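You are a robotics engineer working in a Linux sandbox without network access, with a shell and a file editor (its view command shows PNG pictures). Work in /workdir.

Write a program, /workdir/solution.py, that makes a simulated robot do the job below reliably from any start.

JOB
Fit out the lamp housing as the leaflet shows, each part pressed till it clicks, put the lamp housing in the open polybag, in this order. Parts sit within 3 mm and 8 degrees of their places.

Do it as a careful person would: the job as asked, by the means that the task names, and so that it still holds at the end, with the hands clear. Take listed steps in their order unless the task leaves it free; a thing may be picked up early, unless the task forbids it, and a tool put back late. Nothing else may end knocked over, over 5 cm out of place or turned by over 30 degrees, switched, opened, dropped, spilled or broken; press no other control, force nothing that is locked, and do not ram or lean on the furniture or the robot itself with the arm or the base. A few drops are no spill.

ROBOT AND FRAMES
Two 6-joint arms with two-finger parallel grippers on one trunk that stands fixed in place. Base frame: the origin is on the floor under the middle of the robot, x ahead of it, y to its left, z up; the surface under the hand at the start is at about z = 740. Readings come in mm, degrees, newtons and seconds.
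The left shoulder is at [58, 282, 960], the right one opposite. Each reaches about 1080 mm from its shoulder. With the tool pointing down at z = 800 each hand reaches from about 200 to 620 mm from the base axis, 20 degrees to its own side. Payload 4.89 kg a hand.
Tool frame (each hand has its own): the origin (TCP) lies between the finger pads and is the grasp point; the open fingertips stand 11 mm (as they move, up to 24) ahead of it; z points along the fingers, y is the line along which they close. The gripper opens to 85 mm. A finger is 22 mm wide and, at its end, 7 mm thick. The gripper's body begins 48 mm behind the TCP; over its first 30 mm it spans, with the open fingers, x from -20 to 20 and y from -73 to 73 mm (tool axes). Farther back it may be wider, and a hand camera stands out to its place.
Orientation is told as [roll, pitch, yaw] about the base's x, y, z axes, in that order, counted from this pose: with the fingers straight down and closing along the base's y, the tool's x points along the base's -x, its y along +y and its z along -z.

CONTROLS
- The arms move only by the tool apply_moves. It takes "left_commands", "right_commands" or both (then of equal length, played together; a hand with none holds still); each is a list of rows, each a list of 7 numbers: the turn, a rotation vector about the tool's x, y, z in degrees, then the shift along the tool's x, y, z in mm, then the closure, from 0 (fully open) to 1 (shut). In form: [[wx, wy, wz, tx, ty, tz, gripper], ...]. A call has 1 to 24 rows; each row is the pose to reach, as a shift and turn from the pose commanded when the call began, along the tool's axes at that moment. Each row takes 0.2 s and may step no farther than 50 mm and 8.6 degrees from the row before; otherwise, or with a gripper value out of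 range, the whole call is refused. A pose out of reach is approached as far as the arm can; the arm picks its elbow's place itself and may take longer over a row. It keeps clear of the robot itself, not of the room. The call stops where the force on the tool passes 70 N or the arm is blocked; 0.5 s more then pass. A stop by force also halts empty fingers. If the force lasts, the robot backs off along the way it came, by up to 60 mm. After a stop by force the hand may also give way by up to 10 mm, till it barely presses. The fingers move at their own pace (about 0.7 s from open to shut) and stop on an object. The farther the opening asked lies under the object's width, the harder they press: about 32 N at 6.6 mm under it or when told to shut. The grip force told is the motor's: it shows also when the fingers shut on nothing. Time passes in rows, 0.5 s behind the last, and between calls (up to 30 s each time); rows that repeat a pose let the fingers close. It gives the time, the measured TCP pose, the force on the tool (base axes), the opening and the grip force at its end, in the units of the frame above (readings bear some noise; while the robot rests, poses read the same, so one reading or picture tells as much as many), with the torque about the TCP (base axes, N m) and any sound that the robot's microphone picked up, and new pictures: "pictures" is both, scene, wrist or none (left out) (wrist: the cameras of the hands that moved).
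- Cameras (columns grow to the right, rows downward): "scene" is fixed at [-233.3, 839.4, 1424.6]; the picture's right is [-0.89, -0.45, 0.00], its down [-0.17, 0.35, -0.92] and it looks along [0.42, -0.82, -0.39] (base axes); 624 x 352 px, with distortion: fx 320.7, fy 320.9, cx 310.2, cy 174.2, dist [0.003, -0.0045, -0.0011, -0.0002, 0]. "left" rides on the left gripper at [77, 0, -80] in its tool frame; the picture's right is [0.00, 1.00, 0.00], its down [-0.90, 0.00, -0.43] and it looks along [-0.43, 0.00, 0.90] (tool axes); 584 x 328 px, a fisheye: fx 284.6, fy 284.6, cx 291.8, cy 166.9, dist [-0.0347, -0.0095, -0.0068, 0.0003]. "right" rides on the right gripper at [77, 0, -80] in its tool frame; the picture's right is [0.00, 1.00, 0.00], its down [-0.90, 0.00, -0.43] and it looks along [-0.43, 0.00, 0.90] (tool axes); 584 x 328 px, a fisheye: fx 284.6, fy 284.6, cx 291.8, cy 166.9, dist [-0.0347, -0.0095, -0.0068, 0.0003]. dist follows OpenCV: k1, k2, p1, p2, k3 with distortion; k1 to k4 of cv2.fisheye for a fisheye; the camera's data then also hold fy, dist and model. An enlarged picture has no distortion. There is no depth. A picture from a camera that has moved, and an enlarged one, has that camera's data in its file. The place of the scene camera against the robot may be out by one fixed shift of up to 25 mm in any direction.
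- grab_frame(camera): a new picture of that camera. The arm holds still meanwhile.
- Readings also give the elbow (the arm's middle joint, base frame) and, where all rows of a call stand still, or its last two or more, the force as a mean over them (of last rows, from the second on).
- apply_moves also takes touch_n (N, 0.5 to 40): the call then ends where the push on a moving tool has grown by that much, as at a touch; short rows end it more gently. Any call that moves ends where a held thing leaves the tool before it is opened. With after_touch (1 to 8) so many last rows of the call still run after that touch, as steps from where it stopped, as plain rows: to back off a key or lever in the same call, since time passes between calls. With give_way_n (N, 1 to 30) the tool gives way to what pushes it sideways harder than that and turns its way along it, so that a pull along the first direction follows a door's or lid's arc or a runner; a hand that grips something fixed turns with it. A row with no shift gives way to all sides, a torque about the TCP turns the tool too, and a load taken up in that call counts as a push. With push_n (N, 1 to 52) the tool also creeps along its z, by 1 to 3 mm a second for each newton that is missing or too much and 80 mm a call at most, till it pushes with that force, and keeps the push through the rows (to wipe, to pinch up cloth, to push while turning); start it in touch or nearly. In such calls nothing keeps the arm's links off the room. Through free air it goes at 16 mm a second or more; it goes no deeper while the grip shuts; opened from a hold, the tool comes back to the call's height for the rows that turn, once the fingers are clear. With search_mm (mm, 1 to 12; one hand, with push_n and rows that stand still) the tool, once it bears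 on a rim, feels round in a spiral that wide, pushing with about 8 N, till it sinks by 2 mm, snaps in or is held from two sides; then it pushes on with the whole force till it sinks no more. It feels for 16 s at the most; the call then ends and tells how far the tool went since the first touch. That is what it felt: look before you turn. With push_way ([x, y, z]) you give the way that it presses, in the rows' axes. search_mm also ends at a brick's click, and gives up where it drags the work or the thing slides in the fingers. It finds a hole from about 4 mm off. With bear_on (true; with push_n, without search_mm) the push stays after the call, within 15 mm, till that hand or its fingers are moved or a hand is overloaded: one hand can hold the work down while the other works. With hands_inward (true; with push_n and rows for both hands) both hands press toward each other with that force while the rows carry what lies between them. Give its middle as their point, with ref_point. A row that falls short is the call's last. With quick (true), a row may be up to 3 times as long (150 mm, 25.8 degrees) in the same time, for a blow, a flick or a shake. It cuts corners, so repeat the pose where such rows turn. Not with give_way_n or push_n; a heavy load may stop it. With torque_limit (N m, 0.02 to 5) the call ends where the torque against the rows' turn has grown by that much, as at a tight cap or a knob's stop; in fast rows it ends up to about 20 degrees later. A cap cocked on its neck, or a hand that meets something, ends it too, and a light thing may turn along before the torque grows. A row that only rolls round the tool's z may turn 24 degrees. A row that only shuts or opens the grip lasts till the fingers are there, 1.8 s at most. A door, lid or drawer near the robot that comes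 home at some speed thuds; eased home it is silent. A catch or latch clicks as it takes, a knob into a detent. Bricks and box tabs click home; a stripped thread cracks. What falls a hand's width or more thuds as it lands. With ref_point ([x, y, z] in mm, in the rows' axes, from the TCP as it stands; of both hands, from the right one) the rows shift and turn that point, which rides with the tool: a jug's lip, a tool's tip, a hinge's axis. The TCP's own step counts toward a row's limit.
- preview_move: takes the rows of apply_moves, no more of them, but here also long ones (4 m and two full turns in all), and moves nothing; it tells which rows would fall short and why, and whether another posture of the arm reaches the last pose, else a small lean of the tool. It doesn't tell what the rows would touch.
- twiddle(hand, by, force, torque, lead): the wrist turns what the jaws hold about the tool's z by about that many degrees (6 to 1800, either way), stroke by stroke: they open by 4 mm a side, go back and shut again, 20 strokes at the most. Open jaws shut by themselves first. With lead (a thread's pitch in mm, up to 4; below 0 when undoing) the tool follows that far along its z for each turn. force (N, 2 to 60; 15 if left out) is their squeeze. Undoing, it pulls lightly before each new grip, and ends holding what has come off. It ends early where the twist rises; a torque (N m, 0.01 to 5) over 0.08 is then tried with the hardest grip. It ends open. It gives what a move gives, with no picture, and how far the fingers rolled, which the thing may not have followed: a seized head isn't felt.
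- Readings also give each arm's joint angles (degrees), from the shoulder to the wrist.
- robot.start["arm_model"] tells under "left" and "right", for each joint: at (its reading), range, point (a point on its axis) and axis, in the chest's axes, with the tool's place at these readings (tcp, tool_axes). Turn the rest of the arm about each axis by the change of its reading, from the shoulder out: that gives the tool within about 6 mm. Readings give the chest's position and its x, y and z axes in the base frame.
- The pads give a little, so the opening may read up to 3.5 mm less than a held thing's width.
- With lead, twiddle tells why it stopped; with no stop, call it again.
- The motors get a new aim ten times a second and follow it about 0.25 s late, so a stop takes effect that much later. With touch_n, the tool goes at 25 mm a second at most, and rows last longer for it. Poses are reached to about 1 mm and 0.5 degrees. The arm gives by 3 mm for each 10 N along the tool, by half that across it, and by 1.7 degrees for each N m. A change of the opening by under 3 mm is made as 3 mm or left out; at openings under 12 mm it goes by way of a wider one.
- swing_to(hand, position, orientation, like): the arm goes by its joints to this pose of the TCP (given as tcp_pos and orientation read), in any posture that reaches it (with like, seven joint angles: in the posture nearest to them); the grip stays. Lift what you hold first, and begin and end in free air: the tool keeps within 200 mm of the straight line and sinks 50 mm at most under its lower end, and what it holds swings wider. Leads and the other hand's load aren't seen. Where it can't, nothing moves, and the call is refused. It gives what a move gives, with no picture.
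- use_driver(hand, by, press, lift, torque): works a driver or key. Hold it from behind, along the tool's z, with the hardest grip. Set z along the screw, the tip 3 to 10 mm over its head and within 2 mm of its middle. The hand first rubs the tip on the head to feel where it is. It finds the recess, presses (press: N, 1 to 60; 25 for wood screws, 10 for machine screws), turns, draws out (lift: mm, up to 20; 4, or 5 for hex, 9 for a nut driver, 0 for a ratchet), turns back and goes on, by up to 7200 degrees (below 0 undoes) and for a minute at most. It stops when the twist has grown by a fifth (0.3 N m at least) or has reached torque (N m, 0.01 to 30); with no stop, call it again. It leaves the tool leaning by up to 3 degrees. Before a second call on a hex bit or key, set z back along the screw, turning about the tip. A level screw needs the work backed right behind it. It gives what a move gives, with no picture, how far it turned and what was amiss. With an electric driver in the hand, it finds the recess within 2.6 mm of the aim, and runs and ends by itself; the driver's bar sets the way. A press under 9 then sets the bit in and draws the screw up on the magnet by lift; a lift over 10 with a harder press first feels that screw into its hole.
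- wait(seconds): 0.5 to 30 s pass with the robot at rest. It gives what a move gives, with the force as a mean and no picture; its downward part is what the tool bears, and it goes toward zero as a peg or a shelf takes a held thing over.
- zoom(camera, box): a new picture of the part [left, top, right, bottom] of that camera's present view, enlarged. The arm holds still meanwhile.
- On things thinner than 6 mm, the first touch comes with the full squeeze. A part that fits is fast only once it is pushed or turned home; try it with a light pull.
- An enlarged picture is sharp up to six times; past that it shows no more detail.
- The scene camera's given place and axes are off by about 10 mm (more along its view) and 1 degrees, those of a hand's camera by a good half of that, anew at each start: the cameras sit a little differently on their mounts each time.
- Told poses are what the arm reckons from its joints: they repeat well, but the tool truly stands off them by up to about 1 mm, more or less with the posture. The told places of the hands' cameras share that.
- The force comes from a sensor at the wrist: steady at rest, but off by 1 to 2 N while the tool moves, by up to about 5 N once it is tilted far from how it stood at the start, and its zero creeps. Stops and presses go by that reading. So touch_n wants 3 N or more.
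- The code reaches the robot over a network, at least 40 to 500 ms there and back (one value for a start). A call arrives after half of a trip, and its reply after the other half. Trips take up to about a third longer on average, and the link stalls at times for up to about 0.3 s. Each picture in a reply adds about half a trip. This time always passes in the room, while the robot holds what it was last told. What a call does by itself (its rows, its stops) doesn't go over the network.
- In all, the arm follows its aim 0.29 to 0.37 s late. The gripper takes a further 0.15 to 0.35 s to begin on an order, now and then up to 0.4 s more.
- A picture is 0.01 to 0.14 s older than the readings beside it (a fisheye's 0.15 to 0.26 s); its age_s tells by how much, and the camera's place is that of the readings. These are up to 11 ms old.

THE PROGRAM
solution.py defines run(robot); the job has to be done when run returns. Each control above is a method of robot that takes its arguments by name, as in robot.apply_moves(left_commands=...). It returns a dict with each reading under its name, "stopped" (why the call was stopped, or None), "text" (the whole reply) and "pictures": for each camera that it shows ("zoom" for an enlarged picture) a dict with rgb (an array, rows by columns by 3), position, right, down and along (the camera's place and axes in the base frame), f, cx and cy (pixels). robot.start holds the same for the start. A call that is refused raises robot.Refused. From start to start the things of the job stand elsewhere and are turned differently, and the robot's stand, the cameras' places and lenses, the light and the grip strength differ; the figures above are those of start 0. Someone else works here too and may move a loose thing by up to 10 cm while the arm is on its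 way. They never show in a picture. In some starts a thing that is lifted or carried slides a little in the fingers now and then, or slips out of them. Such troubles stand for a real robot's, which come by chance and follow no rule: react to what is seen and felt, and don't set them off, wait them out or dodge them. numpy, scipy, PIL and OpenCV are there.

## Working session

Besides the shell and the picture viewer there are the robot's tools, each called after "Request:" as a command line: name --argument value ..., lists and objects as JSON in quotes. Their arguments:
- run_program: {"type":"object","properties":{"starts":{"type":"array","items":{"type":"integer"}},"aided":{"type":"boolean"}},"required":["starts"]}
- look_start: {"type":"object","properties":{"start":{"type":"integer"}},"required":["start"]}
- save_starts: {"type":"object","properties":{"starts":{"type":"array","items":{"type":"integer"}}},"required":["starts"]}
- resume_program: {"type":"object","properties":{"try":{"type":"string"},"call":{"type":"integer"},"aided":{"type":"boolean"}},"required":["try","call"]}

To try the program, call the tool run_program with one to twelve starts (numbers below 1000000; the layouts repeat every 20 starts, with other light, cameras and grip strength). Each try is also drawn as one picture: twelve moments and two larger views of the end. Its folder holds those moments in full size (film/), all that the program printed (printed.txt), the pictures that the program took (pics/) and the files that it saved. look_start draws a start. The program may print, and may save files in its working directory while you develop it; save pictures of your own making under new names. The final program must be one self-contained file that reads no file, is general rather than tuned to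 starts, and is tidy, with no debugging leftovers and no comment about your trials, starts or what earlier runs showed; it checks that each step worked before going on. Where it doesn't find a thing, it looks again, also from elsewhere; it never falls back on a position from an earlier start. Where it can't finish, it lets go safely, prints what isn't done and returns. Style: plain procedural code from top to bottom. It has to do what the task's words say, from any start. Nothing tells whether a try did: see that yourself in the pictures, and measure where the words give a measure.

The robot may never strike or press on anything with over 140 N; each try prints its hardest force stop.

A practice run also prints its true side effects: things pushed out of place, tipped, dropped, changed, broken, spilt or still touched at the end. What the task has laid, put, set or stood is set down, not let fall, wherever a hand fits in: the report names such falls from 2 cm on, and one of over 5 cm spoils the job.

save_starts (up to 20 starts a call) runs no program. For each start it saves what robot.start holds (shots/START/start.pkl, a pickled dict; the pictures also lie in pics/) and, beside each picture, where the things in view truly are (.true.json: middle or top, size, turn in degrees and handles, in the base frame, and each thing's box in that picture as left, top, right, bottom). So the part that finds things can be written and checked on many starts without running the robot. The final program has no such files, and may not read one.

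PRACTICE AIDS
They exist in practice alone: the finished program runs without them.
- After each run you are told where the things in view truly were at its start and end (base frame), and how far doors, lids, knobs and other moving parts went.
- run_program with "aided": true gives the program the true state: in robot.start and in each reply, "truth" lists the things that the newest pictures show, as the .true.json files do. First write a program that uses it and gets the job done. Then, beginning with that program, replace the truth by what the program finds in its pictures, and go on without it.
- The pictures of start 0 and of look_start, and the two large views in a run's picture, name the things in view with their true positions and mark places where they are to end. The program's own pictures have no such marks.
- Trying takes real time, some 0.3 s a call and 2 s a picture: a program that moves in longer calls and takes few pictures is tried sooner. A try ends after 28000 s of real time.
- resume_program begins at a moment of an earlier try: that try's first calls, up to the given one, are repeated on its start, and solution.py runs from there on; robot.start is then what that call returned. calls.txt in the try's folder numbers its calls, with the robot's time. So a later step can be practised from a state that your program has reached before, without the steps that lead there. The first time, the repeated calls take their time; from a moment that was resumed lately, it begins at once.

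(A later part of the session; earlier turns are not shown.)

```bash
cd /workdir && cat src/k_hands.py src/l_job.py
```

```text
# ---------------------------------------------------------------- taking, setting down and pressing home

def holds(hand, width):
    return abs(readings[hand + "_opening"] - width) < 4 and readings[hand + "_opening"] > 1.5


def let_go(robot, hand, opening):
    set_jaws(robot, hand, opening)
    loads.pop(hand, None)
    rise(robot, hand, HOVER)


def side_step(way):
    """The level step that brings the fingers and the part out from under the housing's flange; mostly none."""
    tool, middle = way["pose"] @ way["grip"], things["housing"][:3, 3]
    outward = unit(np.cross(tool[:3, 1], UP))
    outward *= 1 if outward @ (tool[:3, 3] - middle) > 0 else -1
    points = np.vstack([apply(tool, gripper_points(round(way["opening"]))),
                        apply(way["pose"], way["body"])])
    points = points[points[:, 2] < TABLE + 32] - middle
    free = [step for step in range(0, 60, 4) if (norm((points + step * outward)[:, :2], axis=1) > 89).all()]
    return shift(min(free, default=60) * outward)


def take(robot, way):
    """Grips the part and lifts it. Returns whether it is held; the way's grip is then the one really made."""
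    hand, goal, known = way["hand"], way["pose"] @ way["grip"], "kind" in way
    set_jaws(robot, hand, way["opening"])
    aside = side_step(way)
    if go_to(robot, hand, shift(0, 0, HOVER) @ aside @ goal):
        return False
    if known and not still_there(robot, hand, way["kind"], way["pose"]):
        return False
    if not lower(robot, hand, aside @ goal, 14, 3):
        lower(robot, hand, goal, 0)
    missed = (inv(goal) @ tool_pose(hand))[:3, 3]
    if norm(missed) < (2.8 if known else 10):
        set_jaws(robot, hand, 0)
    if "seat" not in way:
        way["width"] = readings[hand + "_opening"]
    if jaws[hand] == 0 and holds(hand, way["width"]):
        way["grip"] = way["grip"] @ shift(missed[0], 0, missed[2])
        loads[hand] = apply(inv(way["grip"]), way["body"])
    else:
        set_jaws(robot, hand, way["opening"])
    clear = shift(0, 0, max(3, height_over(hand, goal))) @ aside @ goal
    move(robot, hand, clear, shift(0, 0, HOVER) @ clear, stride=12)
    return hand in loads


def set_down(robot, way, pose):
    """Lowers the held part at this pose until it or a finger touches the bench, and lets go."""
    hand, goal = way["hand"], pose @ way["grip"]
    if holds(hand, way["width"]):
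        go_to(robot, hand, shift(0, 0, HOVER) @ goal)
    if holds(hand, way["width"]):
        lower(robot, hand, goal, 12, -8)
    let_go(robot, hand, way["opening"] + 4)


def push_of(hand):
    return readings[hand + "_wrist_force"][2]


def clicked():
    return clicks[-1:] == [True]


def feel_seat(robot, way, offset):
    """Sinks toward the seat, aiming this far off, until the part meets something.

    Returns how high over the seat that is, and the force read before.
    """
    hand, top = way["hand"], 23 if way["kind"] == "cover" else 15
    goal = things["housing"] @ shift(offset, 0) @ way["seat"] @ way["grip"]
    move(robot, hand, shift(0, 0, top) @ goal, stride=12, rest=3)
    unloaded = push_of(hand)
    for height in range(top - 2, -4, -2):
        move(robot, hand, shift(0, 0, height) @ goal, rest=2)
        if push_of(hand) - unloaded > 3 or clicked():
            break
    return height_over(hand, goal), unloaded


def press(robot, hand, unloaded, depth):
    """Presses straight down by this depth at most, a little harder each time, until the part clicks; then eases off."""
    down, start = tool_pose(hand)[:3, :3].T @ -UP, tool_pose(hand)
    for _ in range(20):
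        if clicked() or push_of(hand) - unloaded > 34 or height_over(hand, start) < -depth:
            break
        play(robot, hand, [shift(1.5 * down)] * 2)
    play(robot, hand, [shift(-max(0, push_of(hand) - unloaded) / 3.6 * down)] * 2)


def press_home(robot, way):
    """Carries the held part to its seat and presses it in. Returns whether it clicked; if not, it is lifted again."""
    hand, contacts = way["hand"], {}
    go_to(robot, hand, shift(0, 0, 55) @ things["housing"] @ way["seat"] @ way["grip"] @ shift(-40, 0, 0))
    if not holds(hand, way["width"]) or not look_at_housing(robot, hand):
        return False
    go_to(robot, hand, shift(0, 0, HOVER) @ things["housing"] @ way["seat"] @ way["grip"])
    clicks.clear()
    # A high contact means the rim, or a part that has slid in the fingers: feel around, then take the lowest.
    for offset in ((0, 0), (1, 0), (-1, 0), (0, 1), (0, -1), None):
        height, unloaded = feel_seat(robot, way, offset or min(contacts, key=contacts.get))
        contacts[offset] = height
        if not holds(hand, way["width"]):
            break
        if clicked() or height < (3.2 if offset else 9):
            press(robot, hand, unloaded, height + 3.5)
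            break
    if clicked():
        let_go(robot, hand, way["width"] + 9)
    else:
        rise(robot, hand, 50)
    return clicked()


# ---------------------------------------------------------------- the job

OVER_RIM = 202  # the height of the TCP over the table at which the housing clears the bag's rim


def spread_out(robot, search, turn_number):
    """Moves something out of the oddest patch of the map, in case the part sought lies against another there."""
    part = oddest_part(search)
    if part:
        hand = nearest_hand(part["middle"])
        look_down(robot, hand, part["middle"])
        search["last"] = part["middle"]
        part = oddest_part(search)
    if part:
        search["spread"].append(part["middle"])
    way = part and plan_spreading(part, turn_number % 3)
    if way and take(robot, way):
        set_down(robot, way, way["goal"])
        look_down(robot, way["hand"], way["goal"][:3, 3])
    if way:
        look_down(robot, way["hand"], part["middle"])
    search.update(near=None, last=None if turn_number % 3 == 0 else search["last"])


def clear_housing(robot, kind, search, whim):
    """Moves a part that has fallen onto the housing, if there is one, to the bench."""
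    places = stray_on_housing(robot, kind)
    if places is None:
        return
    # The fingertips stay above the pockets' rims, except for a clip, which may lie lower than these.
    floors = (-2, 3.5) if kind == "clip" else (3.5,)
    add_obstacle("housing", HOUSING_CLOSELY + fitted, things["housing"])
    ways = (plan_spreading({"name": None, "middle": places.mean(0), "ground": places,
                            "floor": things["housing"][2, 3] + floor}, whim % 3) for floor in floors)
    way = min(filter(None, ways), key=lambda way: round(way["cost"], 1), default=None)
    note("housing", things["housing"])
    if way and take(robot, way):
        set_down(robot, way, way["goal"])
        search.update(near=way["goal"][:3, 3], last=way["goal"][:3, 3], hand=nearest_hand(way["goal"][:3, 3]))


def fit_part(robot, kind, seats):
    """Fits a part of this kind into one of the free seats and strikes that seat off. Returns whether it is in."""
    search = {"near": None, "last": None, "hand": None, "doubts": [], "spread": [], "surveys": 0}
    misses = failures = setbacks = 0
    for _ in range(40):
        if misses + failures > setbacks:
            setbacks = misses + failures
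            clear_housing(robot, kind, search, setbacks)
        part, pose = find_part(robot, kind, search)
        way = part and plan_move(kind, part, pose, seats, search["hand"], failures)
        if way is None:
            misses += 1
            if part:
                search["doubts"].append(part["middle"])
            if misses % 3 == 0:
                spread_out(robot, search, misses // 3)
            continue
        if way["hand"] != search["hand"]:
            search["hand"] = way["hand"]
            continue
        if not take(robot, way):
            failures += 1
            continue
        wipe_from_map(part)
        if "seat" in way:
            if press_home(robot, way):
                del seats[way["number"]]
                fitted.extend(apply(way["seat"], piece) for piece in SHAPES[kind])
                return True
            failures += 1
            way.update(tipped=np.eye(4), settled=np.eye(4))
            _, way["goal"], way["next hand"] = best_spot(way["hand"], way, seats)
        set_down(robot, way, way["pose"] if way["goal"] is None else way["goal"])
        left_at = np.array([*tool_pose(way["hand"])[:2, 3], TABLE])
        search.update(near=left_at, last=left_at, hand=way["next hand"])
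    return False


def lift_housing(robot, hand):
    """Grips the housing's tab and lifts it a little. Returns whether it is held."""
    goal = things["housing"] @ TAB_GRIP
    set_jaws(robot, hand, 16)
    go_to(robot, hand, goal @ shift(0, 0, -HOVER))
    for gap in (20, 0):
        if move(robot, hand, goal @ shift(0, 0, -gap), stride=2.5, touch_n=3.5):
            break
    if norm(tool_pose(hand)[:3, 3] - goal[:3, 3]) > 5:
        return False
    set_jaws(robot, hand, 0)
    return holds(hand, TAB_THICKNESS) and not rise(robot, hand, 15)


def stand_housing(robot, hand, place):
    """Carries the housing over the bag's rim and lowers it at this pose. Returns whether it stands there."""
    start = shift(tool_pose(hand)[:3, 3]) @ turn(Y, 180)
    goal = place @ TAB_GRIP
    if not move(robot, hand, raised(start, OVER_RIM), raised(goal, OVER_RIM), stride=18, rest=2):
        lower(robot, hand, goal, 30, -8)
    return holds(hand, TAB_THICKNESS) and height_over(hand, goal) < 10


def carry_housing(robot, hand):
    """Sets the housing down in the bag, or failing that back on its nest. Returns whether it was set in the bag."""
    arrived = False
    if lift_housing(robot, hand):
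        place = shift(things["bag"][:2, 3], TABLE + 40.5)
        arrived = stand_housing(robot, hand, place)
        if not arrived and holds(hand, TAB_THICKNESS):
            stand_housing(robot, hand, things["nest"])
        note("housing", place if arrived else shift((tool_pose(hand) @ inv(TAB_GRIP))[:2, 3], things["nest"][2, 3]))
    set_jaws(robot, hand, 16)
    move(robot, hand, tool_pose(hand) @ shift(0, 0, -HOVER), stride=12)
    move(robot, hand, raised(tool_pose(hand), OVER_RIM + 20), stride=20)
    return arrived


def in_bag():
    x, y, z = apply(inv(things["bag"]), things["housing"][:3, 3])
    return max(abs(x), abs(y)) < 32 and z < 50 and angle_between(things["housing"][:3, 2], UP) < 6


def bag_housing(robot):
    """Puts the housing in the bag. Returns whether it is seen to stand there."""
    hand, set_in = nearest_hand(things["bag"][:3, 3]), False
    for attempt in range(8):
        swing = (0, 20, -20)[attempt % 3]
        if not look_at_housing(robot, hand) and not search_for_housing(robot, hand, swing):
            continue
        likeness, pose = find_bag([look(robot, hand, things["bag"][:3, 3], 240, 430, swing, 88)])
        if likeness > 0.55:
            note("bag", pose)
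        if set_in and in_bag():
            return True
        set_in = carry_housing(robot, hand)
    return False


def put_down_anything(robot, hand):
    if jaws[hand] == 0:
        lower(robot, hand, shift(0, 0, TABLE - tool_pose(hand)[2, 3]) @ tool_pose(hand), 0)
        let_go(robot, hand, min(85, readings[hand + "_opening"] + 12))


def run(robot):
    begin(robot)
    parts = ["clip", "clip", "grommet", "block", "cover", "driver"]
    seats = {kind: dict(enumerate(places)) for kind, places in SEATS.items()}
    bagged = False
    try:
        if survey(robot):
            while parts and fit_part(robot, parts[0], seats[parts[0]]):
                parts.pop(0)
        bagged = not parts and bag_housing(robot)
    except robot.Refused as refusal:
        print("The robot refused a call:", refusal)
    for hand in HANDS:
        put_down_anything(robot, hand)
        park(robot, hand)
    if not bagged:
        print("Not done:", ", ".join([f"fitting the {kind}" for kind in parts] + ["bagging the housing"]))
```

```bash
cd /workdir && cat src/d_see.py src/e_housing.py src/f_fit.py
```

```text
# ---------------------------------------------------------------- pictures

def picture_pose(picture):
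    left, _, right = np.linalg.svd(np.c_[picture["right"], picture["down"], picture["along"]])
    pose = shift(picture["position"])
    pose[:3, :3] = left @ right
    return pose


def small_pose(numbers):
    pose = shift(numbers[:3])
    pose[:3, :3] = Rotation.from_rotvec(numbers[3:], degrees=True).as_matrix()
    return pose


def eye_of(view):
    """The camera's pose, corrected for how it really sits on its mount."""
    return view["told"] @ cameras[view["hand"]]["correction"] if view["hand"] else view["told"]


def project(view, points, eye=None):
    seen = apply(inv(eye_of(view) if eye is None else eye), points)
    return seen[..., :2] / np.maximum(seen[..., 2:], 1) * view["f"] + view["centre"]


def sample(image, pixels, outside=0):
    return cv2.remap(image, np.float32(pixels), None, cv2.INTER_LINEAR, borderValue=(outside,) * 3)


def silhouette(view, pieces, pose):
    mask = np.zeros(view["rgb"].shape[:2], np.uint8)
    for piece in pieces:
        pixels = np.clip(project(view, apply(pose, piece)), -4000, 4000)
        cv2.fillConvexPoly(mask, cv2.convexHull(np.int32(pixels * 8)), 1, shift=3)
    return mask


def grown(mask, size):
    return cv2.dilate(np.uint8(mask), np.ones((size, size), np.uint8)) > 0


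def shrunk(mask, size):
    return ~grown(~mask, size)


def photograph(robot, hand, target, radius):
    """An enlarged picture of what lies within the radius of the target."""
    camera = cameras[hand]
    ray = apply(inv(tool_pose(hand) @ camera["mount"] @ camera["correction"]), target)
    middle = camera["centre"] + camera["f"] * np.radians(angle_between(ray, UP)) * ray[:2] / (norm(ray[:2]) + 1e-9)
    half = np.clip(camera["f"] * np.arctan(radius / norm(ray)), 45, min(camera["size"]) / 2)
    middle = np.clip(middle, half, camera["size"] - half)
    picture = robot.zoom(camera=hand, box=[*map(float, middle - half), *map(float, middle + half)])["pictures"]["zoom"]
    in_front = finger_shape(readings[hand + "_opening"]) + ([loads[hand]] if hand in loads else [])
    return {"hand": hand, "rgb": picture["rgb"], "f": picture["f"], "centre": np.array([picture["cx"], picture["cy"]]),
            "told": picture_pose(picture), "in front": in_front, "tool": tool_pose(hand)}


def in_sight(target, eye):
    """Whether no large thing stands between the eye and a place on the bench."""
    line = target + np.outer(range(12, 200, 6), unit(eye - target))
    others = [name for name in obstacles if name not in LARGE]
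    return (gap_to_obstacles(line, others) > np.minimum(9, norm(line - target, axis=1) / 8)).all()


def viewpoint(hand, target, distance, azimuth, elevation, unhidden):
    """The free tool pose from which the camera sees the target most nearly as wished, or None."""
    others = product(range(-160, 161, 20), (88, 80, 72, 64, 56, 48, 40), (1, 1.25, 1.5))
    wishes = [(azimuth, elevation, 1), *others]
    wishes.sort(key=lambda w: abs(w[0] - azimuth) + 2.5 * abs(w[1] - elevation) + 100 * w[2])
    facing = heading(wrist_of(hand, target, -UP)[1])
    for swing, slope, farther in wishes:
        stand = shift(target) @ turn(UP, facing + swing)
        eye = apply(stand @ turn(Y, slope), [-distance * farther, 0, 0])
        pose = stand @ turn(Y, 180 + slope - 64.5 - np.clip(slope - 64.5, 0, 12))
        pose[:3, 3] += eye - (pose @ cameras[hand]["mount"])[:3, 3]
        if (spare_reach(hand, pose) > 3 and (not unhidden or in_sight(target, eye))
                and room(hand, pose, readings[hand + "_opening"]) > 22):
            return pose
    return None


def look(robot, hand, target, radius, distance, azimuth, elevation, unhidden=False):
    pose = viewpoint(hand, target, distance, azimuth, elevation, unhidden)
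    if pose is None and unhidden:
        pose = viewpoint(hand, target, distance, azimuth, elevation, False)
    if pose is not None:
        go_to(robot, hand, pose)
    return photograph(robot, hand, target, radius)


def begin(robot):
    readings.update(robot.start)
    add_obstacle("table", [box((200, 1600), (-1000, 1000), (-50, 0))], shift(0, 0, TABLE))
    for hand in HANDS:
        picture = robot.start["pictures"][hand]
        jaws[hand] = 85
        cameras[hand] = {"mount": inv(tool_pose(hand)) @ picture_pose(picture), "correction": np.eye(4),
                         "f": picture["f"], "centre": np.array([picture["cx"], picture["cy"]]),
                         "size": np.array(picture["rgb"].shape[1::-1])}


# ---------------------------------------------------------------- finding flat patterns

def plane_points(half_x, half_y, step):
    return np.meshgrid(np.arange(-half_x, half_x + step / 2, step), np.arange(-half_y, half_y + step / 2, step),
                       indexing="ij")


def flatten(view, image, pose, half_x, half_y, step):
    """The image as it would look painted on the xy plane of the pose."""
    x, y = plane_points(half_x, half_y, step)
    return sample(image, project(view, apply(pose, np.dstack([x, y, 0 * x]))))


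def match(view, image, pattern, pose, reach, angles=(0,)):
    """Slides and turns a pattern on the xy plane of the pose. Returns the best likeness and its pose."""
    half_x, half_y, step, paint = pattern
    template = cv2.GaussianBlur(np.float32(paint(*plane_points(half_x, half_y, step))), (0, 0), 2)
    best = (-1, pose)
    for angle in angles:
        turned = pose @ turn(UP, angle)
        flat = flatten(view, image, turned, half_x + reach, half_y + reach, step)
        flat[::2] += 0.04  # a faint hatching, so that blank areas match nothing
        _, likeness, _, (column, row) = cv2.minMaxLoc(cv2.matchTemplate(flat, template, cv2.TM_CCOEFF_NORMED))
        if likeness > best[0]:
            best = (likeness, turned @ shift(row * step - reach, column * step - reach, 0))
    return best


def brightness(view):
    return np.log(np.float32(view["rgb"]).mean(2) + 20)


def fingers_in(view):
    """The pixels that the fingers and their load hide."""
    return grown(silhouette(view, view["in front"], view["tool"]), 15)


# ---------------------------------------------------------------- the housing, and the cameras' true mounts

def paint_cross(x, y):
    return 1.0 - ((np.maximum(abs(x), abs(y)) < 1.7) & (np.minimum(abs(x), abs(y)) < 0.4))


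def paint_deck(x, y):
    seats = (abs(x) < 18) & (abs(abs(y) - 66.8) < 4.5)
    return 1.0 - (seats | (np.hypot(x, y) < 5) | (np.hypot(x + 33, abs(y) - 34) < 1.5))


DISC = (116, 116, 2, lambda x, y: np.hypot(x, y) < 82)
DECK = (38, 74, 0.5, paint_deck)
STRIPE = (28, 36, 0.5, lambda x, y: (abs(x - 20) < 2) & (abs(y) < 30))  # on top of the fitted driver
SCREW = (4, 4, 0.1, lambda x, y: (np.hypot(x, y) < 2.7) * (0.4 + 0.6 * paint_cross(x, y)))
CROSS = (1.4, 1.4, 0.1, paint_cross)
BOSS = (2.8, 2.8, 0.1, lambda x, y: np.hypot(x, y) > 1.4)


def match_deck(view, housing, reach, angles=(0,)):
    """Finds the housing roughly, by the small dark things on its deck. Returns the likeness and the pose."""
    darker = cv2.morphologyEx(brightness(view), cv2.MORPH_BLACKHAT, np.ones((41, 41), np.uint8))
    return match(view, -np.maximum(darker, 0.35), DECK, housing, reach, angles)


def landmarks(view, housing, reach):
    """The screws and boss holes that the view shows, as (view, place on the housing, pixel)."""
    image, hidden, found = brightness(view), np.float32(fingers_in(view)), []
    for point in np.vstack([SCREWS, BOSSES]):
        pattern, least = (SCREW, 0.6) if abs(point[1]) > 50 else (BOSS, 0.76)
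        likeness, pose = match(view, image, pattern, housing @ shift(point), reach)
        if pattern is SCREW:
            cross = match(view, image, CROSS, pose, 0.8)
            likeness, pose = cross if cross[0] > least else (likeness, pose)
        pixel = project(view, pose[:3, 3])
        if likeness > least and sample(hidden, [[pixel]], 1)[0, 0] == 0:
            found.append((view, point, pixel))
    return found


def misses(marks, housing, correction=None):
    """How far the landmarks lie from where the housing's pose puts them, in mm."""
    result = []
    for view, point, pixel in marks:
        eye = None if correction is None else view["told"] @ correction
        scale = norm(view["told"][:3, 3] - housing[:3, 3]) / view["f"]
        result.extend((project(view, apply(housing, point), eye) - pixel) * scale)
    return np.array(result)


def landmarks_met(errors):
    return np.sum(norm(errors.reshape(-1, 2), axis=1) < 0.7)


def solve_mount(views, housing):
    """Fits the camera's mount and the housing's pose to the landmarks. Returns that pose, or None if they disagree."""
    def errors(numbers):
        return np.r_[misses(marks, housing @ small_pose(numbers[:3] @ SLIDING), small_pose(numbers[3:])),
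                     numbers[3:] / [50, 50, 50, 8, 8, 8]]

    numbers, camera = np.zeros(9), cameras[views[0]["hand"]]
    poses = [match_deck(view, housing, 14)[1] for view in views]
    for reach in (6, 3, 1.2, 1):
        marks = [mark for view, pose in zip(views, poses) for mark in landmarks(view, pose, reach)]
        fit = least_squares(errors, numbers, loss="cauchy", f_scale=reach / 4)
        numbers = fit.x
        camera["correction"] = small_pose(numbers[3:])
        poses = [housing @ small_pose(numbers[:3] @ SLIDING)] * len(views)
    bosses = sum(abs(point[1]) < 50 for _, point, _ in marks)
    if landmarks_met(fit.fun[:-6]) >= 15 and bosses >= 4:
        return poses[0]
    camera["correction"] = np.eye(4)
    return None


def measure_housing(views, housing, free=SLIDING):
    """The housing's exact pose, near the one given, or None if the views show too few landmarks there."""
    for reach in (6, 1.5):
        marks = [mark for view in views for mark in landmarks(view, housing, reach)]
        if len(marks) < len(free):
            return None
        fit = least_squares(lambda numbers: misses(marks, housing @ small_pose(numbers @ free)), np.zeros(len(free)),
                            loss="cauchy", f_scale=0.4)
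        housing = housing @ small_pose(fit.x @ free)
    return housing if landmarks_met(fit.fun) >= len(free) else None


# ---------------------------------------------------------------- colours and outlines

def log_colours(view):
    colours = np.log(cv2.GaussianBlur(np.float32(view["rgb"]), (0, 0), 1) + 8)
    red, green, blue = colours.transpose(2, 0, 1)
    return np.dstack([blue - red, green - (red + blue) / 2, colours.mean(2)])


def tones(view):
    """How much cooler, greener and lighter than the bench top each pixel is."""
    if "tones" not in view:
        colours, hue = log_colours(view), cameras[view["hand"]]["bench hue"]
        wood = abs(colours[..., 0] - hue[0]) < 0.08
        view["tones"] = colours - np.float32([*hue, np.median(colours[wood if wood.mean() > 0.02 else ..., 2])])
    return view["tones"]


def ramp(values, low, high):
    return np.clip((values - low) / (high - low), 0, 1)


def looks_like(kind, colours):
    """From 0 to 1 for each pixel: whether it has a colour of this kind of thing."""
    cool, _, light = colours.transpose(2, 0, 1)
    if kind == "bag":
        return ramp(cool, 0.02, 0.14)
    if kind == "housing":
        return ramp(cool, 0.15, 0.5)
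    if kind == "rack":
        return ramp(cool, -0.02, -0.18) * ramp(cool, -0.6, -0.45)
    if kind == "block":
        return np.maximum(ramp(cool, -0.25, -0.5), np.maximum(ramp(cool, 0.08, 0.26), ramp(light, 0.4, 0.6)))
    if kind in ("driver", "leaflet"):
        return ramp(cool, 0.06, 0.26)
    if kind == "cover":
        return ramp(cool, 0.06, 0.24) * ramp(light, 0.6, 0.4)
    darker = cv2.morphologyEx(light.copy(), cv2.MORPH_BLACKHAT, np.ones((101, 101), np.uint8))
    warmly_lit = ramp(darker, 0.7, 1) * ramp(cool, -0.3, -0.2) * ramp(light, -0.2, -0.5)
    return np.maximum(ramp(cool, 0.06, 0.24) * ramp(light, 0.3, 0.1), warmly_lit)


def hidden_in(view, but=None):
    """The pixels where the fingers or the large things hide the bench."""
    hidden = fingers_in(view)
    for name in LARGE:
        if name in things and name != but:
            pieces = FLARED_BAG if name == "bag" else BODIES[name]
            hidden |= grown(silhouette(view, pieces, things[name]), 11)
    return hidden


def marked(view, kind):
    """The view with its likeness to a kind of thing; what is hidden is unknown."""
    return dict(view, like=np.float32(np.where(hidden_in(view, kind), np.nan, looks_like(kind, tones(view)))))


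def outline(view, pieces, pose, count=130):
    """Points of the thing that lie on its outline in the view, with the outward normals in the picture."""
    starts, ends = [], []
    for piece in pieces:
        points = apply(pose, piece)
        hull = cv2.convexHull(np.float32(project(view, points)), returnPoints=False).ravel()
        starts.append(points[hull])
        ends.append(points[np.roll(hull, -1)])
    starts, ends = np.vstack(starts), np.vstack(ends)
    edges = project(view, ends) - project(view, starts)
    lengths = norm(edges, axis=1) + 1e-9
    steps = np.linspace(0, lengths.sum(), int(count * len(pieces) ** 0.5), endpoint=False)
    edge = np.searchsorted(np.cumsum(lengths), steps)
    points = ends[edge] + (starts - ends)[edge] * ((np.cumsum(lengths)[edge] - steps) / lengths[edge])[:, None]
    normals = edges[edge, ::-1] * [1, -1] / lengths[edge, None]
    outer = sample(silhouette(view, pieces, pose), [project(view, points) + 2 * normals])[0] == 0
    return points[outer], normals[outer]


def fit_outline(views, pieces, pose, reaches, free=FREE):
    """Moves the pose till the outline lies on the edges seen."""
    size = norm(np.ptp(np.vstack(pieces), axis=0)) / 3
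    for reach in reaches:
        slopes, gaps, weights = [], [], []
        offsets, middle = np.linspace(-1.5, 1.5, 31) * reach, pose[:3, 3]
        for view in views:
            points, normals = outline(view, pieces, pose)
            pixels, scale = project(view, points), view["f"] / norm(middle - view["told"][:3, 3])
            lines = sample(view["like"], pixels[:, None] + normals[:, None] * offsets[:, None] * scale, np.nan)
            drop = np.nan_to_num(sum(lines[:, 5 - k:26 - k] - lines[:, 5 + k:26 + k] for k in range(1, 6))) / 5
            drop = np.maximum(drop, 0) * np.exp(-0.7 * (offsets[5:26] / reach) ** 2)
            peak = np.where(drop > 0.7 * drop.max(1, keepdims=True), drop, 0)
            nudges = [*np.eye(3), *(np.cross(axis, points - middle) / size for axis in np.eye(3))]
            slopes.append(np.stack([((project(view, points + nudge / 10) - pixels) * normals).sum(1) * 10 / scale
                                    for nudge in nudges], 1))
            gaps.append(peak @ offsets[5:26] / (peak.sum(1) + 1e-9))
            weights.append(drop.max(1))
        slopes, gaps, weights = np.vstack(slopes) @ free.T, np.concatenate(gaps), np.concatenate(weights)
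        step = np.zeros(len(free))
        for _ in range(3):
            weighted = slopes.T * weights / (1 + ((gaps - slopes @ step) / (0.4 * reach)) ** 2)
            step = np.linalg.solve(weighted @ slopes + 0.5 * np.eye(len(free)), weighted @ gaps)
        step = step @ free
        pose = shift(middle) @ small_pose(np.r_[step[:3], np.degrees(step[3:] / size)]) @ shift(-middle) @ pose
    return pose


def agreement(views, pieces, pose):
    """The overlap of the thing's silhouette with what is seen in and just around it, from 0 to 1."""
    both = either = 0
    for view in views:
        mask = silhouette(view, pieces, pose)
        rim = int(8 * view["f"] / norm(pose[:3, 3] - view["told"][:3, 3]))
        seen = (view["like"] > 0.5) & grown(mask, rim)
        both += (seen & (mask > 0)).sum()
        either += ((seen | (mask > 0)) & ~np.isnan(view["like"])).sum()
    return both / max(either, 1)
```

```bash
cd /workdir && cat src/g_bench.py src/h_parts.py src/i_plan.py
```

```text
# ---------------------------------------------------------------- the map of the bench

MAP_HALF = np.array([400, 620])
RACK_TOP = (46, 108, 1, lambda x, y: ((abs(x) < 32) & (abs(y) < 75)) - 1.5 * ((abs(x - 2.5) < 11) & (abs(abs(y) - 86) < 11)))
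BAG_RIM = (140, 140, 2, lambda x, y: np.maximum(abs(x), abs(y)) < 115)
LEAFLET_EDGE = (36, 250, 2, lambda x, y: (x > 0) & (abs(y) < 210))


def map_view(image):
    """An image of the map's size as a view from far above, one pixel to the millimetre."""
    eye = frame(bench["middle"][:3, 3] + 1e6 * UP, X, -UP)
    return {"hand": None, "rgb": image, "told": eye, "f": 1e6, "centre": MAP_HALF[::-1]}


def map_points():
    x, y = plane_points(*MAP_HALF, 1)
    return apply(bench["middle"], np.dstack([x, y, 0 * x]))


def inland(point):
    """How far a point lies inside the edges of the bench."""
    row, column = np.clip(np.int32(point[:2] - bench["middle"][:2, 3] + MAP_HALF), 0, 2 * MAP_HALF)
    return bench["inland"][row, column]


def draw_map(views):
    """Paints the views into the map: each place from its steepest view, and newer views over older ones."""
    points = map_points()
    bench["quality"] *= 0.5
    for view in views:
        pixels, rays = project(view, points), view["told"][:3, 3] - points
        quality = (sample(np.float32(hidden_in(view)), pixels, 1) == 0) * (rays[..., 2] / norm(rays, axis=2)) ** 3
        better = quality > bench["quality"]
        bench["tones"][better], bench["quality"][better] = sample(tones(view), pixels)[better], quality[better]


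def new_map(views):
    shape = tuple(2 * MAP_HALF + 1)
    bench.update(middle=shift(things["housing"][:2, 3] + (60, 100), TABLE + 7),
                 tones=np.zeros((*shape, 3), np.float32), quality=np.zeros(shape, np.float32))
    draw_map(views)


def find_leaflet(views):
    cool, _, light = bench["tones"].transpose(2, 0, 1)
    paper = np.float32(ramp(cool, 0.1, 0.25) * ramp(light, 0.1, 0.4))
    guess = shift(things["housing"][:2, 3] + (200, 60), TABLE)
    likeness, pose = match(map_view(paper), paper, LEAFLET_EDGE, guess, 160, range(-30, 31, 3))
    views = [marked(view, "leaflet") for view in views]
    return likeness, fit_outline(views, LEAFLET, pose, (40, 30, 20, 12, 8, 5, 3), SLIDING)


def find_bag(views):
    view = marked(views[0], "bag")
    guess = shift(view["told"][:2, 3], TABLE + 110)
    likeness, pose = match(view, np.nan_to_num(view["like"], nan=0.5), BAG_RIM, guess, 130, range(-45, 45, 5))
    return likeness, fit_outline([view], BAG, shift(0, 0, -110) @ pose, (10, 6, 4), SLIDING)


def find_rack(views):
    warm = np.clip(-bench["tones"][..., 0], -0.3, 0.25)
    likeness, pose = match(map_view(warm), warm, RACK_TOP, shift(things["housing"][:2, 3] + (0, 200), TABLE), 260,
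                           range(-90, 90, 6))
    return likeness, fit_outline([marked(view, "rack") for view in views], BOARD, pose, (5, 3, 2, 2), SLIDING)


def misfits(sides, colours):
    """For each kind of part, how much a patch with these sides and colours differs from it."""
    orange, light = np.mean(colours[:, 0] < -0.33), np.median(colours[:, 2])
    result = {}
    for kind, usual_light in (("clip", -0.4), ("grommet", -0.6), ("block", 0.4), ("cover", 0), ("driver", 0.8)):
        faces = [np.sort(np.delete(SIZES[kind], axis)) for axis in range(3)]
        shape = min(norm(np.log(np.sort(sides) + 4) - np.log(face + 7)) for face in faces if face[1] > 15)
        result[kind] = shape + 0.5 * abs(light - usual_light) + ((orange > 0.1) != (kind == "block"))
    return result


def note_bare_places():
    """Notes for each place of the map how far bare wood reaches around it, and how far the bench does."""
    cool, green, _ = bench["tones"].transpose(2, 0, 1)
    wood = shrunk((bench["quality"] > 0) & (abs(cool) < 0.12) & (cv2.blur(green, (5, 5)) < 0.035), 7)
    _, labels, stats, _ = cv2.connectedComponentsWithStats(np.uint8(wood))
    bare = np.uint8(np.isin(labels, 1 + np.flatnonzero(stats[1:, cv2.CC_STAT_AREA] > 20000)))
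    top = cv2.fillConvexPoly(0 * bare, cv2.convexHull(cv2.findNonZero(bare)), 1)
    bench["space"], bench["inland"] = (cv2.distanceTransform(mask, cv2.DIST_L2, 3) for mask in (bare, top))


def loose_places():
    """The places of the map that have the colour of a part."""
    cool, _, light = bench["tones"].transpose(2, 0, 1)
    rack, tabs = (grown(silhouette(map_view(cool), pieces, things["rack"]), 11) for pieces in (BOARD, STEEL_TABS))
    loose = (cool > 0.14) | (cool < np.where(rack | (light < 0.1), -0.45, -0.3))
    loose &= (~tabs | grown(shrunk(light < -0.15, 3), 3)) & (bench["inland"] > 0) & (bench["quality"] > 0)
    return shrunk(grown(loose, 4), 4)


def read_map():
    """Lists the patches of the map that may be loose parts, and takes them as obstacles."""
    note_bare_places()
    for part in bench.get("parts", ()):
        del obstacles[part["name"]]
    bench["parts"], loose, places = [], np.uint8(loose_places()), map_points()
    for line in cv2.findContours(loose, cv2.RETR_EXTERNAL, cv2.CHAIN_APPROX_SIMPLE)[0]:
        area = cv2.contourArea(line)
        if area < 45:
            continue
        inside = cv2.drawContours(0 * loose, [line], 0, 1, -1) > 0
        ground = places[inside] * (1, 1, 0) + (0, 0, TABLE)
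        middle, sides, _ = cv2.minAreaRect(np.float32(ground[:, :2]))
        within_reach = min(norm(middle - arm_base(hand)[:2]) for hand in HANDS) < 960
        if within_reach and min(sides) > 4 and max(sides) < 150 and area > 0.25 * np.prod(sides):
            floor = TABLE + 8 * (abs(apply(inv(things["rack"]), [*middle, TABLE])[:2]) < (34, 77)).all()
            part = {"name": f"part {len(bench['parts'])}", "middle": np.array([*middle, floor + 7]), "floor": floor,
                    "inside": inside, "ground": ground, "misfits": misfits(sides, bench["tones"][inside]),
                    "ragged": cv2.contourArea(cv2.convexHull(line)) / area - 1,
                    "crowded": max(sides) > 75 or gap_to_obstacles(ground + 4 * UP, ["table"]).min() < 6}
            top = ground + (floor - TABLE + (23 if area > 900 else 18)) * UP
            add_obstacle(part["name"], [np.vstack([ground, top])], np.eye(4))
            bench["parts"].append(part)


def wipe_from_map(part):
    bench["tones"][grown(part["inside"], 9)] = 0
    read_map()


# ---------------------------------------------------------------- the exact pose of a loose part

def top_of(pose):
    """The axis of a part that points up most nearly, in its own frame."""
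    axis = np.argmax(abs(pose[2, :3]))
    return np.sign(pose[2, axis]) * np.eye(3)[axis]


def levelled(pose, top=None):
    """The pose, turned by the least that points this axis of the part up; by default the one most nearly up."""
    top = pose[:3, :3] @ (top_of(pose) if top is None else top)
    upright = turn(np.cross(top, UP) + 1e-12, angle_between(top, UP))
    return shift(pose[:3, 3]) @ upright @ shift(-pose[:3, 3]) @ pose


def resting(kind, pose):
    """The nearest pose in which the part can rest on level ground."""
    tops = [top_of(pose)]
    if kind == "clip" and tops[0] @ UP == -1:
        tops = [unit((0.05, 0, -1)), unit((-0.19, 0, -1))]
    if kind == "grommet":
        tops = [apply(turn(Y, tilt), UP) for tilt in GROMMET_TILTS]
    return levelled(pose, max(tops, key=lambda top: top @ pose[2, :3]))


def set_on(floor, kind, pose):
    return shift(0, 0, floor - apply(pose, np.vstack(SHAPES[kind]))[:, 2].min()) @ pose


def ways_to_lie(kind):
    if kind == "clip":
        return [turn(UP, swing) @ turn(X, roll) for roll in (90, 270, 0, 180) for swing in range(0, 360, 30)]
    if kind == "grommet":
        return [turn(UP, swing) @ turn(Y, -tilt) for tilt in GROMMET_TILTS
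                for swing in (range(0, 360, 40) if tilt % 180 else (0,))]
    return [turn(UP, swing) @ rest for rest in (np.eye(4), turn(X, 90), turn(Y, 90)) for swing in range(0, 180, 30)]


def top_face(kind, view, pose):
    """The tones on the top face of a box at this pose, without its rounded border."""
    length, width, height = SIZES[kind]
    return flatten(view, tones(view), pose @ shift(0, 0, height / 2), length / 2 - 1.5, width / 2 - 1.5, 0.5)


def pattern_on(kind, face):
    """Over 1 if the face shows the driver's blue stripe, the block's light strips or the cover's hollow."""
    cool, _, light = face.transpose(2, 0, 1)
    if kind == "driver":
        return np.ptp(cool.mean(0)) / 0.35
    if kind == "block":
        return np.ptp(np.percentile(cool[4:-4, 4:-4], (15, 85))) / 0.4
    return np.ptp(np.percentile(light[3:-3, 3:-3], (3, 97))) / 0.45


def right_way_round(kind, views, pose):
    """Tells apart the poses of a box that have one outline, by what the best seen of its broad faces shows."""
    view, pose = max(product(views, (pose, pose @ turn(X, 180))),
                     key=lambda pair: unit(pair[0]["told"][:3, 3] - pose[:3, 3]) @ pair[1][:3, 2])
    face = top_face(kind, view, pose)
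    if (pattern_on(kind, face) > 1) == (kind == "cover"):
        return pose @ turn(X, 180)
    stripe_behind = kind == "driver" and np.argmax(face[..., 0].mean(0)) > face.shape[1] / 2
    return pose @ turn(UP, 180 * stripe_behind)


def settled_fit(kind, views, part, guess):
    """The exact fit near the guess as (merit, agreement, pose); one that rests on the floor has more merit."""
    pieces = SHAPES[kind]
    loose = fit_outline(views, pieces, guess, (3, 2, 2, 1, 1, 0.7, 0.7))
    if kind == "grommet":
        loose = loose @ turn(UP, heading(loose[2, :3]))
    rest = fit_outline(views, pieces, set_on(part["floor"], kind, resting(kind, loose)), (2, 1, 0.7, 0.7), SLIDING)
    sunk = (set_on(TABLE, kind, loose) - loose)[2, 3] > 2
    fits = [(0.03 if part["crowded"] else 0.1, rest)] + [(0, loose)] * (not sunk)
    scores = [agreement(views, pieces, pose) for _, pose in fits]
    return max(((score + bonus, score, pose) for score, (bonus, pose) in zip(scores, fits)), key=lambda fit: fit[0])


def find_pose(kind, views, part):
    """The pose of the part that best explains the views, and how well it does."""
    pieces, free = SHAPES[kind], FREE if kind == "clip" else SLIDING
    guesses = [set_on(part["floor"], kind, shift(part["middle"]) @ lie) for lie in ways_to_lie(kind)]
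    guesses = [fit_outline(views, pieces, guess, (7, 6, 5, 4, 2), free) for guess in guesses]
    guesses.sort(key=lambda guess: -agreement(views, pieces, guess))
    _, score, pose = max((settled_fit(kind, views, part, guess) for guess in guesses[:6]), key=lambda fit: fit[0])
    return score, pose if kind in ("clip", "grommet") else right_way_round(kind, views, pose)


# ---------------------------------------------------------------- planning the next move of a part

HOVER = 40


def grip(kind, top, closing, lean, slide, low):
    """The tool's pose in the frame of a part that lies with the given side up.

    The wrist leans about the closing axis, the middle of the fingertips is slid toward the side that the wrist
    leans to, and their lowest corner stays low mm over the part's bottom.
    """
    z = -apply(turn(closing, lean), top)
    height = low + 11 * abs(np.sin(np.radians(lean))) - SIZES[kind] @ abs(top) / 2
    tips = slide * np.cross(closing, top) + height * top
    return frame(tips - tip_depth(SIZES[kind] @ abs(closing)) * z, closing, z)


def fitting_holds(kind):
    """Grips that leave the part's lower side free to enter its seat."""
    if kind == "clip":
        return [{"cost": 0, "grip": grip(kind, UP, Y, -23.5, 6.9, 1)}]
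    low = {"grommet": 8.5, "block": 7}.get(kind, 8)
    return [{"cost": abs(lean) / 6, "grip": grip(kind, UP, X, lean, -lean / 6, low - abs(lean) / 12)}
            for lean in (0, -12, 12)]


def rolling_holds(kind, top):
    """Grips to roll the part toward upright: it is let go when tipped, and settles by itself from there."""
    holds = []
    end_over = Y if kind == "clip" else X
    for axis in [end_over, -end_over] if top @ UP else [np.cross(UP, top)]:
        height, across = SIZES[kind] @ abs(top), SIZES[kind] @ abs(np.cross(axis, top))
        if kind != "clip":
            inset = min(height, across, 22) - 9.5
            ways = [(-42, inset - across / 2, height - inset - 7.4, 85, 90)]
        elif top @ UP:
            ways = [(lean, 0, low, 108, 180) for low in (1, 2.2) for lean in (-61, -45, -53)]
        else:
            ways = [(lean, slide, low, roll, 90) for low in (1, 2.2)
                    for lean, slide, roll in ((0, -4.9, 50), (-10, -4.7, 54), (10, -5, 48))]
        holds += [{"cost": 4 + rank / 3, "grip": grip(kind, top, axis, lean, slide, low),
                   "tipped": turn(axis, roll), "settled": turn(axis, full)}
                  for rank, (lean, slide, low, roll, full) in enumerate(ways)]
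    return holds


def carrying_holds(kind, top):
    """Grips to move the part as it lies to where there is more room."""
    holds = []
    for closing in np.eye(3)[top == 0]:
        across, lowest = SIZES[kind] @ abs(np.cross(closing, top)), max(1, SIZES[kind] @ abs(top) - 15)
        stances = [(lean, low) for lean in (0, -25, 25) for low in (lowest, lowest + 2.5)]
        for (lean, low), slide in product(stances + [(lean, 1) for lean in (-45, 45, -60, 60)], range(-24, 25, 6)):
            if abs(slide) < across / 2 + 3:
                holds.append({"cost": 12 + (lean / 25) ** 2 + abs(slide) / 8 + abs(low - lowest) / 2 + 20 / across,
                              "grip": grip(kind, top, closing, lean, slide - np.clip(lean / 4, -7, 7), low),
                              "tipped": np.eye(4), "settled": np.eye(4)})
    return holds


def can_set_down(way):
    """Whether the gripper stays above the bench when the part is set down from this hold."""
    tool = set_on(0, way["kind"], levelled(way["pose"]) @ way["tipped"]) @ way["grip"]
    points = gripper_points(round(way["opening"]))
    return (apply(tool, points)[:, 2] - 4 * (points[:, 2] < -14)).min() > -1.7


def ways_to_hold(kind, pose, carrying=True):
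    """All holds on a part at this pose, each with the camera on either side, the cheapest first."""
    top = top_of(pose)
    if top @ UP < 1:
        holds = rolling_holds(kind, top)
    else:
        holds = fitting_holds(kind) if angle_between(pose[2, :3], UP) < 7 else []
    if carrying:
        holds += carrying_holds(kind, top)
    ways = []
    twists = range(0, 360, 20) if kind == "grommet" and top @ UP else (0,)
    for hold, twist, spin, (margin, extra) in product(holds, twists, (0, 180), ((5, 0), (2.5, 2))):
        width = SIZES[kind] @ abs(hold["grip"][:3, 1])
        ways.append(dict(hold, kind=kind, pose=pose @ turn(UP, twist), grip=hold["grip"] @ turn(UP, spin),
                         body=np.vstack(SHAPES[kind]), width=width, opening=width + 2 * margin,
                         cost=hold["cost"] + extra))
    return sorted((way for way in ways if "tipped" not in way or can_set_down(way)), key=lambda way: way["cost"])


def strain(hand, way, pose, ignore=()):
    """How awkward it is to hold the part this way at this pose; infinite if it cannot be done."""
    tool = pose @ way["grip"]
    reach = min(spare_reach(hand, tool), spare_reach(hand, shift(0, 0, HOVER) @ tool))
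    if reach < 4 or any(room(hand, tool, way[width], ignore) < 0.3 for width in ("opening", "width")):
        return np.inf
    return max(0, 4 - room(hand, shift(0, 0, 4) @ tool, way["opening"], ignore)) + max(0, 25 - reach) / 10


def best_seat(hand, way, seats):
    """The strain of the easiest of the seats for a part held this way, its number, and the part's place in it."""
    twists = (0,) if way["kind"] in ("clip", "driver") else (0, 180)
    places = [(number, seat @ turn(UP, twist)) for number, seat in seats.items() for twist in twists]
    return min(((strain(hand, way, things["housing"] @ place, ["housing"]), number, place) for number, place in places),
               key=lambda entry: entry[0])


def free_spots():
    """Bare places on the bench as (cost, point), the best first."""
    points, space = map_points()[::25, ::25].reshape(-1, 3), bench["space"][::25, ::25].ravel()
    costs = np.maximum(0, 55 - space) / 8 + norm(points - things["housing"][:3, 3], axis=1) / 200
    costs += np.maximum(0, 160 - bench["inland"][::25, ::25].ravel()) / 40 + np.maximum(0, points[:, 0] - 700) / 100
    costs += 100 * (space < 30)
    spots = []
    for index in np.argsort(costs)[:np.sum(costs < 100)]:
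        if all(norm(points[index] - point) > 40 for _, point in spots):
            spots.append((costs[index], points[index]))
    return spots[:24]


def next_step(kind, pose, seats):
    """The cost of the next step from this pose without carrying the part again, and the hand for it."""
    best = (np.inf, None)
    for way, hand in product(ways_to_hold(kind, pose, carrying=False), HANDS):
        if way["cost"] < best[0]:
            cost = way["cost"] + strain(hand, way, way["pose"])
            if cost < best[0] and "tipped" not in way:
                cost += best_seat(hand, way, seats)[0]
            best = min(best, (cost, hand), key=lambda entry: entry[0])
    return best


def best_spot(hand, way, seats):
    """Where to set down a part held this way: the cost, the part's pose then, and the hand to take it next."""
    kind, lying = way["kind"], shift(-way["pose"][:3, 3]) @ levelled(way["pose"])
    least = 0 if top_of(lying @ way["settled"]) @ UP == 1 else 4
    best = (np.inf, None, hand)
    for (cost, point), swing in product(free_spots(), range(0, 360, 30)):
        if cost + least + 0.5 >= best[0]:
            break
        place = shift(point) @ turn(UP, swing) @ lying
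        goal = set_on(TABLE, kind, place @ way["tipped"])
        cost += strain(hand, way, shift(0, 0, 2) @ goal)
        if cost + least < best[0]:
            onward, next_hand = next_step(kind, set_on(TABLE, kind, place @ way["settled"]), seats)
            best = min(best, (cost + min(onward, 20), goal, next_hand or hand), key=lambda entry: entry[0])
    return best


def plan_move(kind, part, pose, seats, seen_by, whim):
    """The best way to take the part, with its hand and its seat or spot, or None. Whim varies the choice."""
    chance = np.random.default_rng(whim)
    ways = [dict(way, hand=hand, cost=way["cost"] + 2 * (hand != seen_by) + whim * chance.random())
            for way, hand in product(ways_to_hold(kind, pose), HANDS)]
    best, least = None, np.inf
    for way in sorted(ways, key=lambda way: way["cost"]):
        cost, hand = way["cost"], way["hand"]
        if cost < least:
            cost += strain(hand, way, way["pose"], [part["name"]])
        if cost < least and "tipped" not in way:
            extra, way["number"], way["seat"] = best_seat(hand, way, seats)
            cost += extra
        if cost < least and "tipped" in way:
            _, way["goal"], way["next hand"] = best_spot(hand, way, seats)
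        if cost < least and ("seat" in way or way["goal"] is not None):
            best, least = way, cost
    return best


def patch_grips(part):
    """Grips on a patch of the map whose parts are not made out; those on a narrow, even stretch cost least."""
    ways = []
    for swing in range(0, 360, 10):
        pose = shift(part["middle"][:2], part["floor"]) @ turn(UP, swing)
        body = apply(inv(pose), part["ground"]) * (1, 1, 0)
        for x, lean in product(np.arange(body[:, 0].min(), body[:, 0].max(), 4), (0, -30, 30)):
            along, across, _ = body[abs(body[:, 0] - x) < 13].T
            length, width = np.ptp(along) + 1, np.ptp(across) + 1
            z = -apply(turn(Y, lean), UP)
            tips = np.array([x - lean / 4, across.min() + width / 2, 1.5 + abs(lean) / 5])
            ways.append({"pose": pose, "grip": frame(tips - tip_depth(width / 2) * z, Y, z), "body": body[::20],
                         "width": width, "opening": width + 10,
                         "cost": (width - length + abs(lean)) / 60 - len(along) / (length * width)})
    return sorted((way for way in ways if way["opening"] < 80), key=lambda way: way["cost"])


def plan_spreading(part, whim):
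    """A way to take something out of a patch of the map, with its hand and a bare spot for it, or None."""
    hands = sorted(HANDS, key=lambda hand: norm(part["middle"] - arm_base(hand)))
    for way, hand in product(patch_grips(part)[whim::3], hands):
        nothing_else_pinched = room(hand, way["pose"] @ way["grip"], 4, [part["name"]]) > 0
        if nothing_else_pinched and strain(hand, way, way["pose"], [part["name"]]) < np.inf:
            for (_, point), swing in product(free_spots(), range(0, 360, 45)):
                goal = shift(point[:2], TABLE) @ turn(UP, swing)
                if strain(hand, way, goal) < np.inf:
                    return dict(way, hand=hand, goal=goal)
    return None
```

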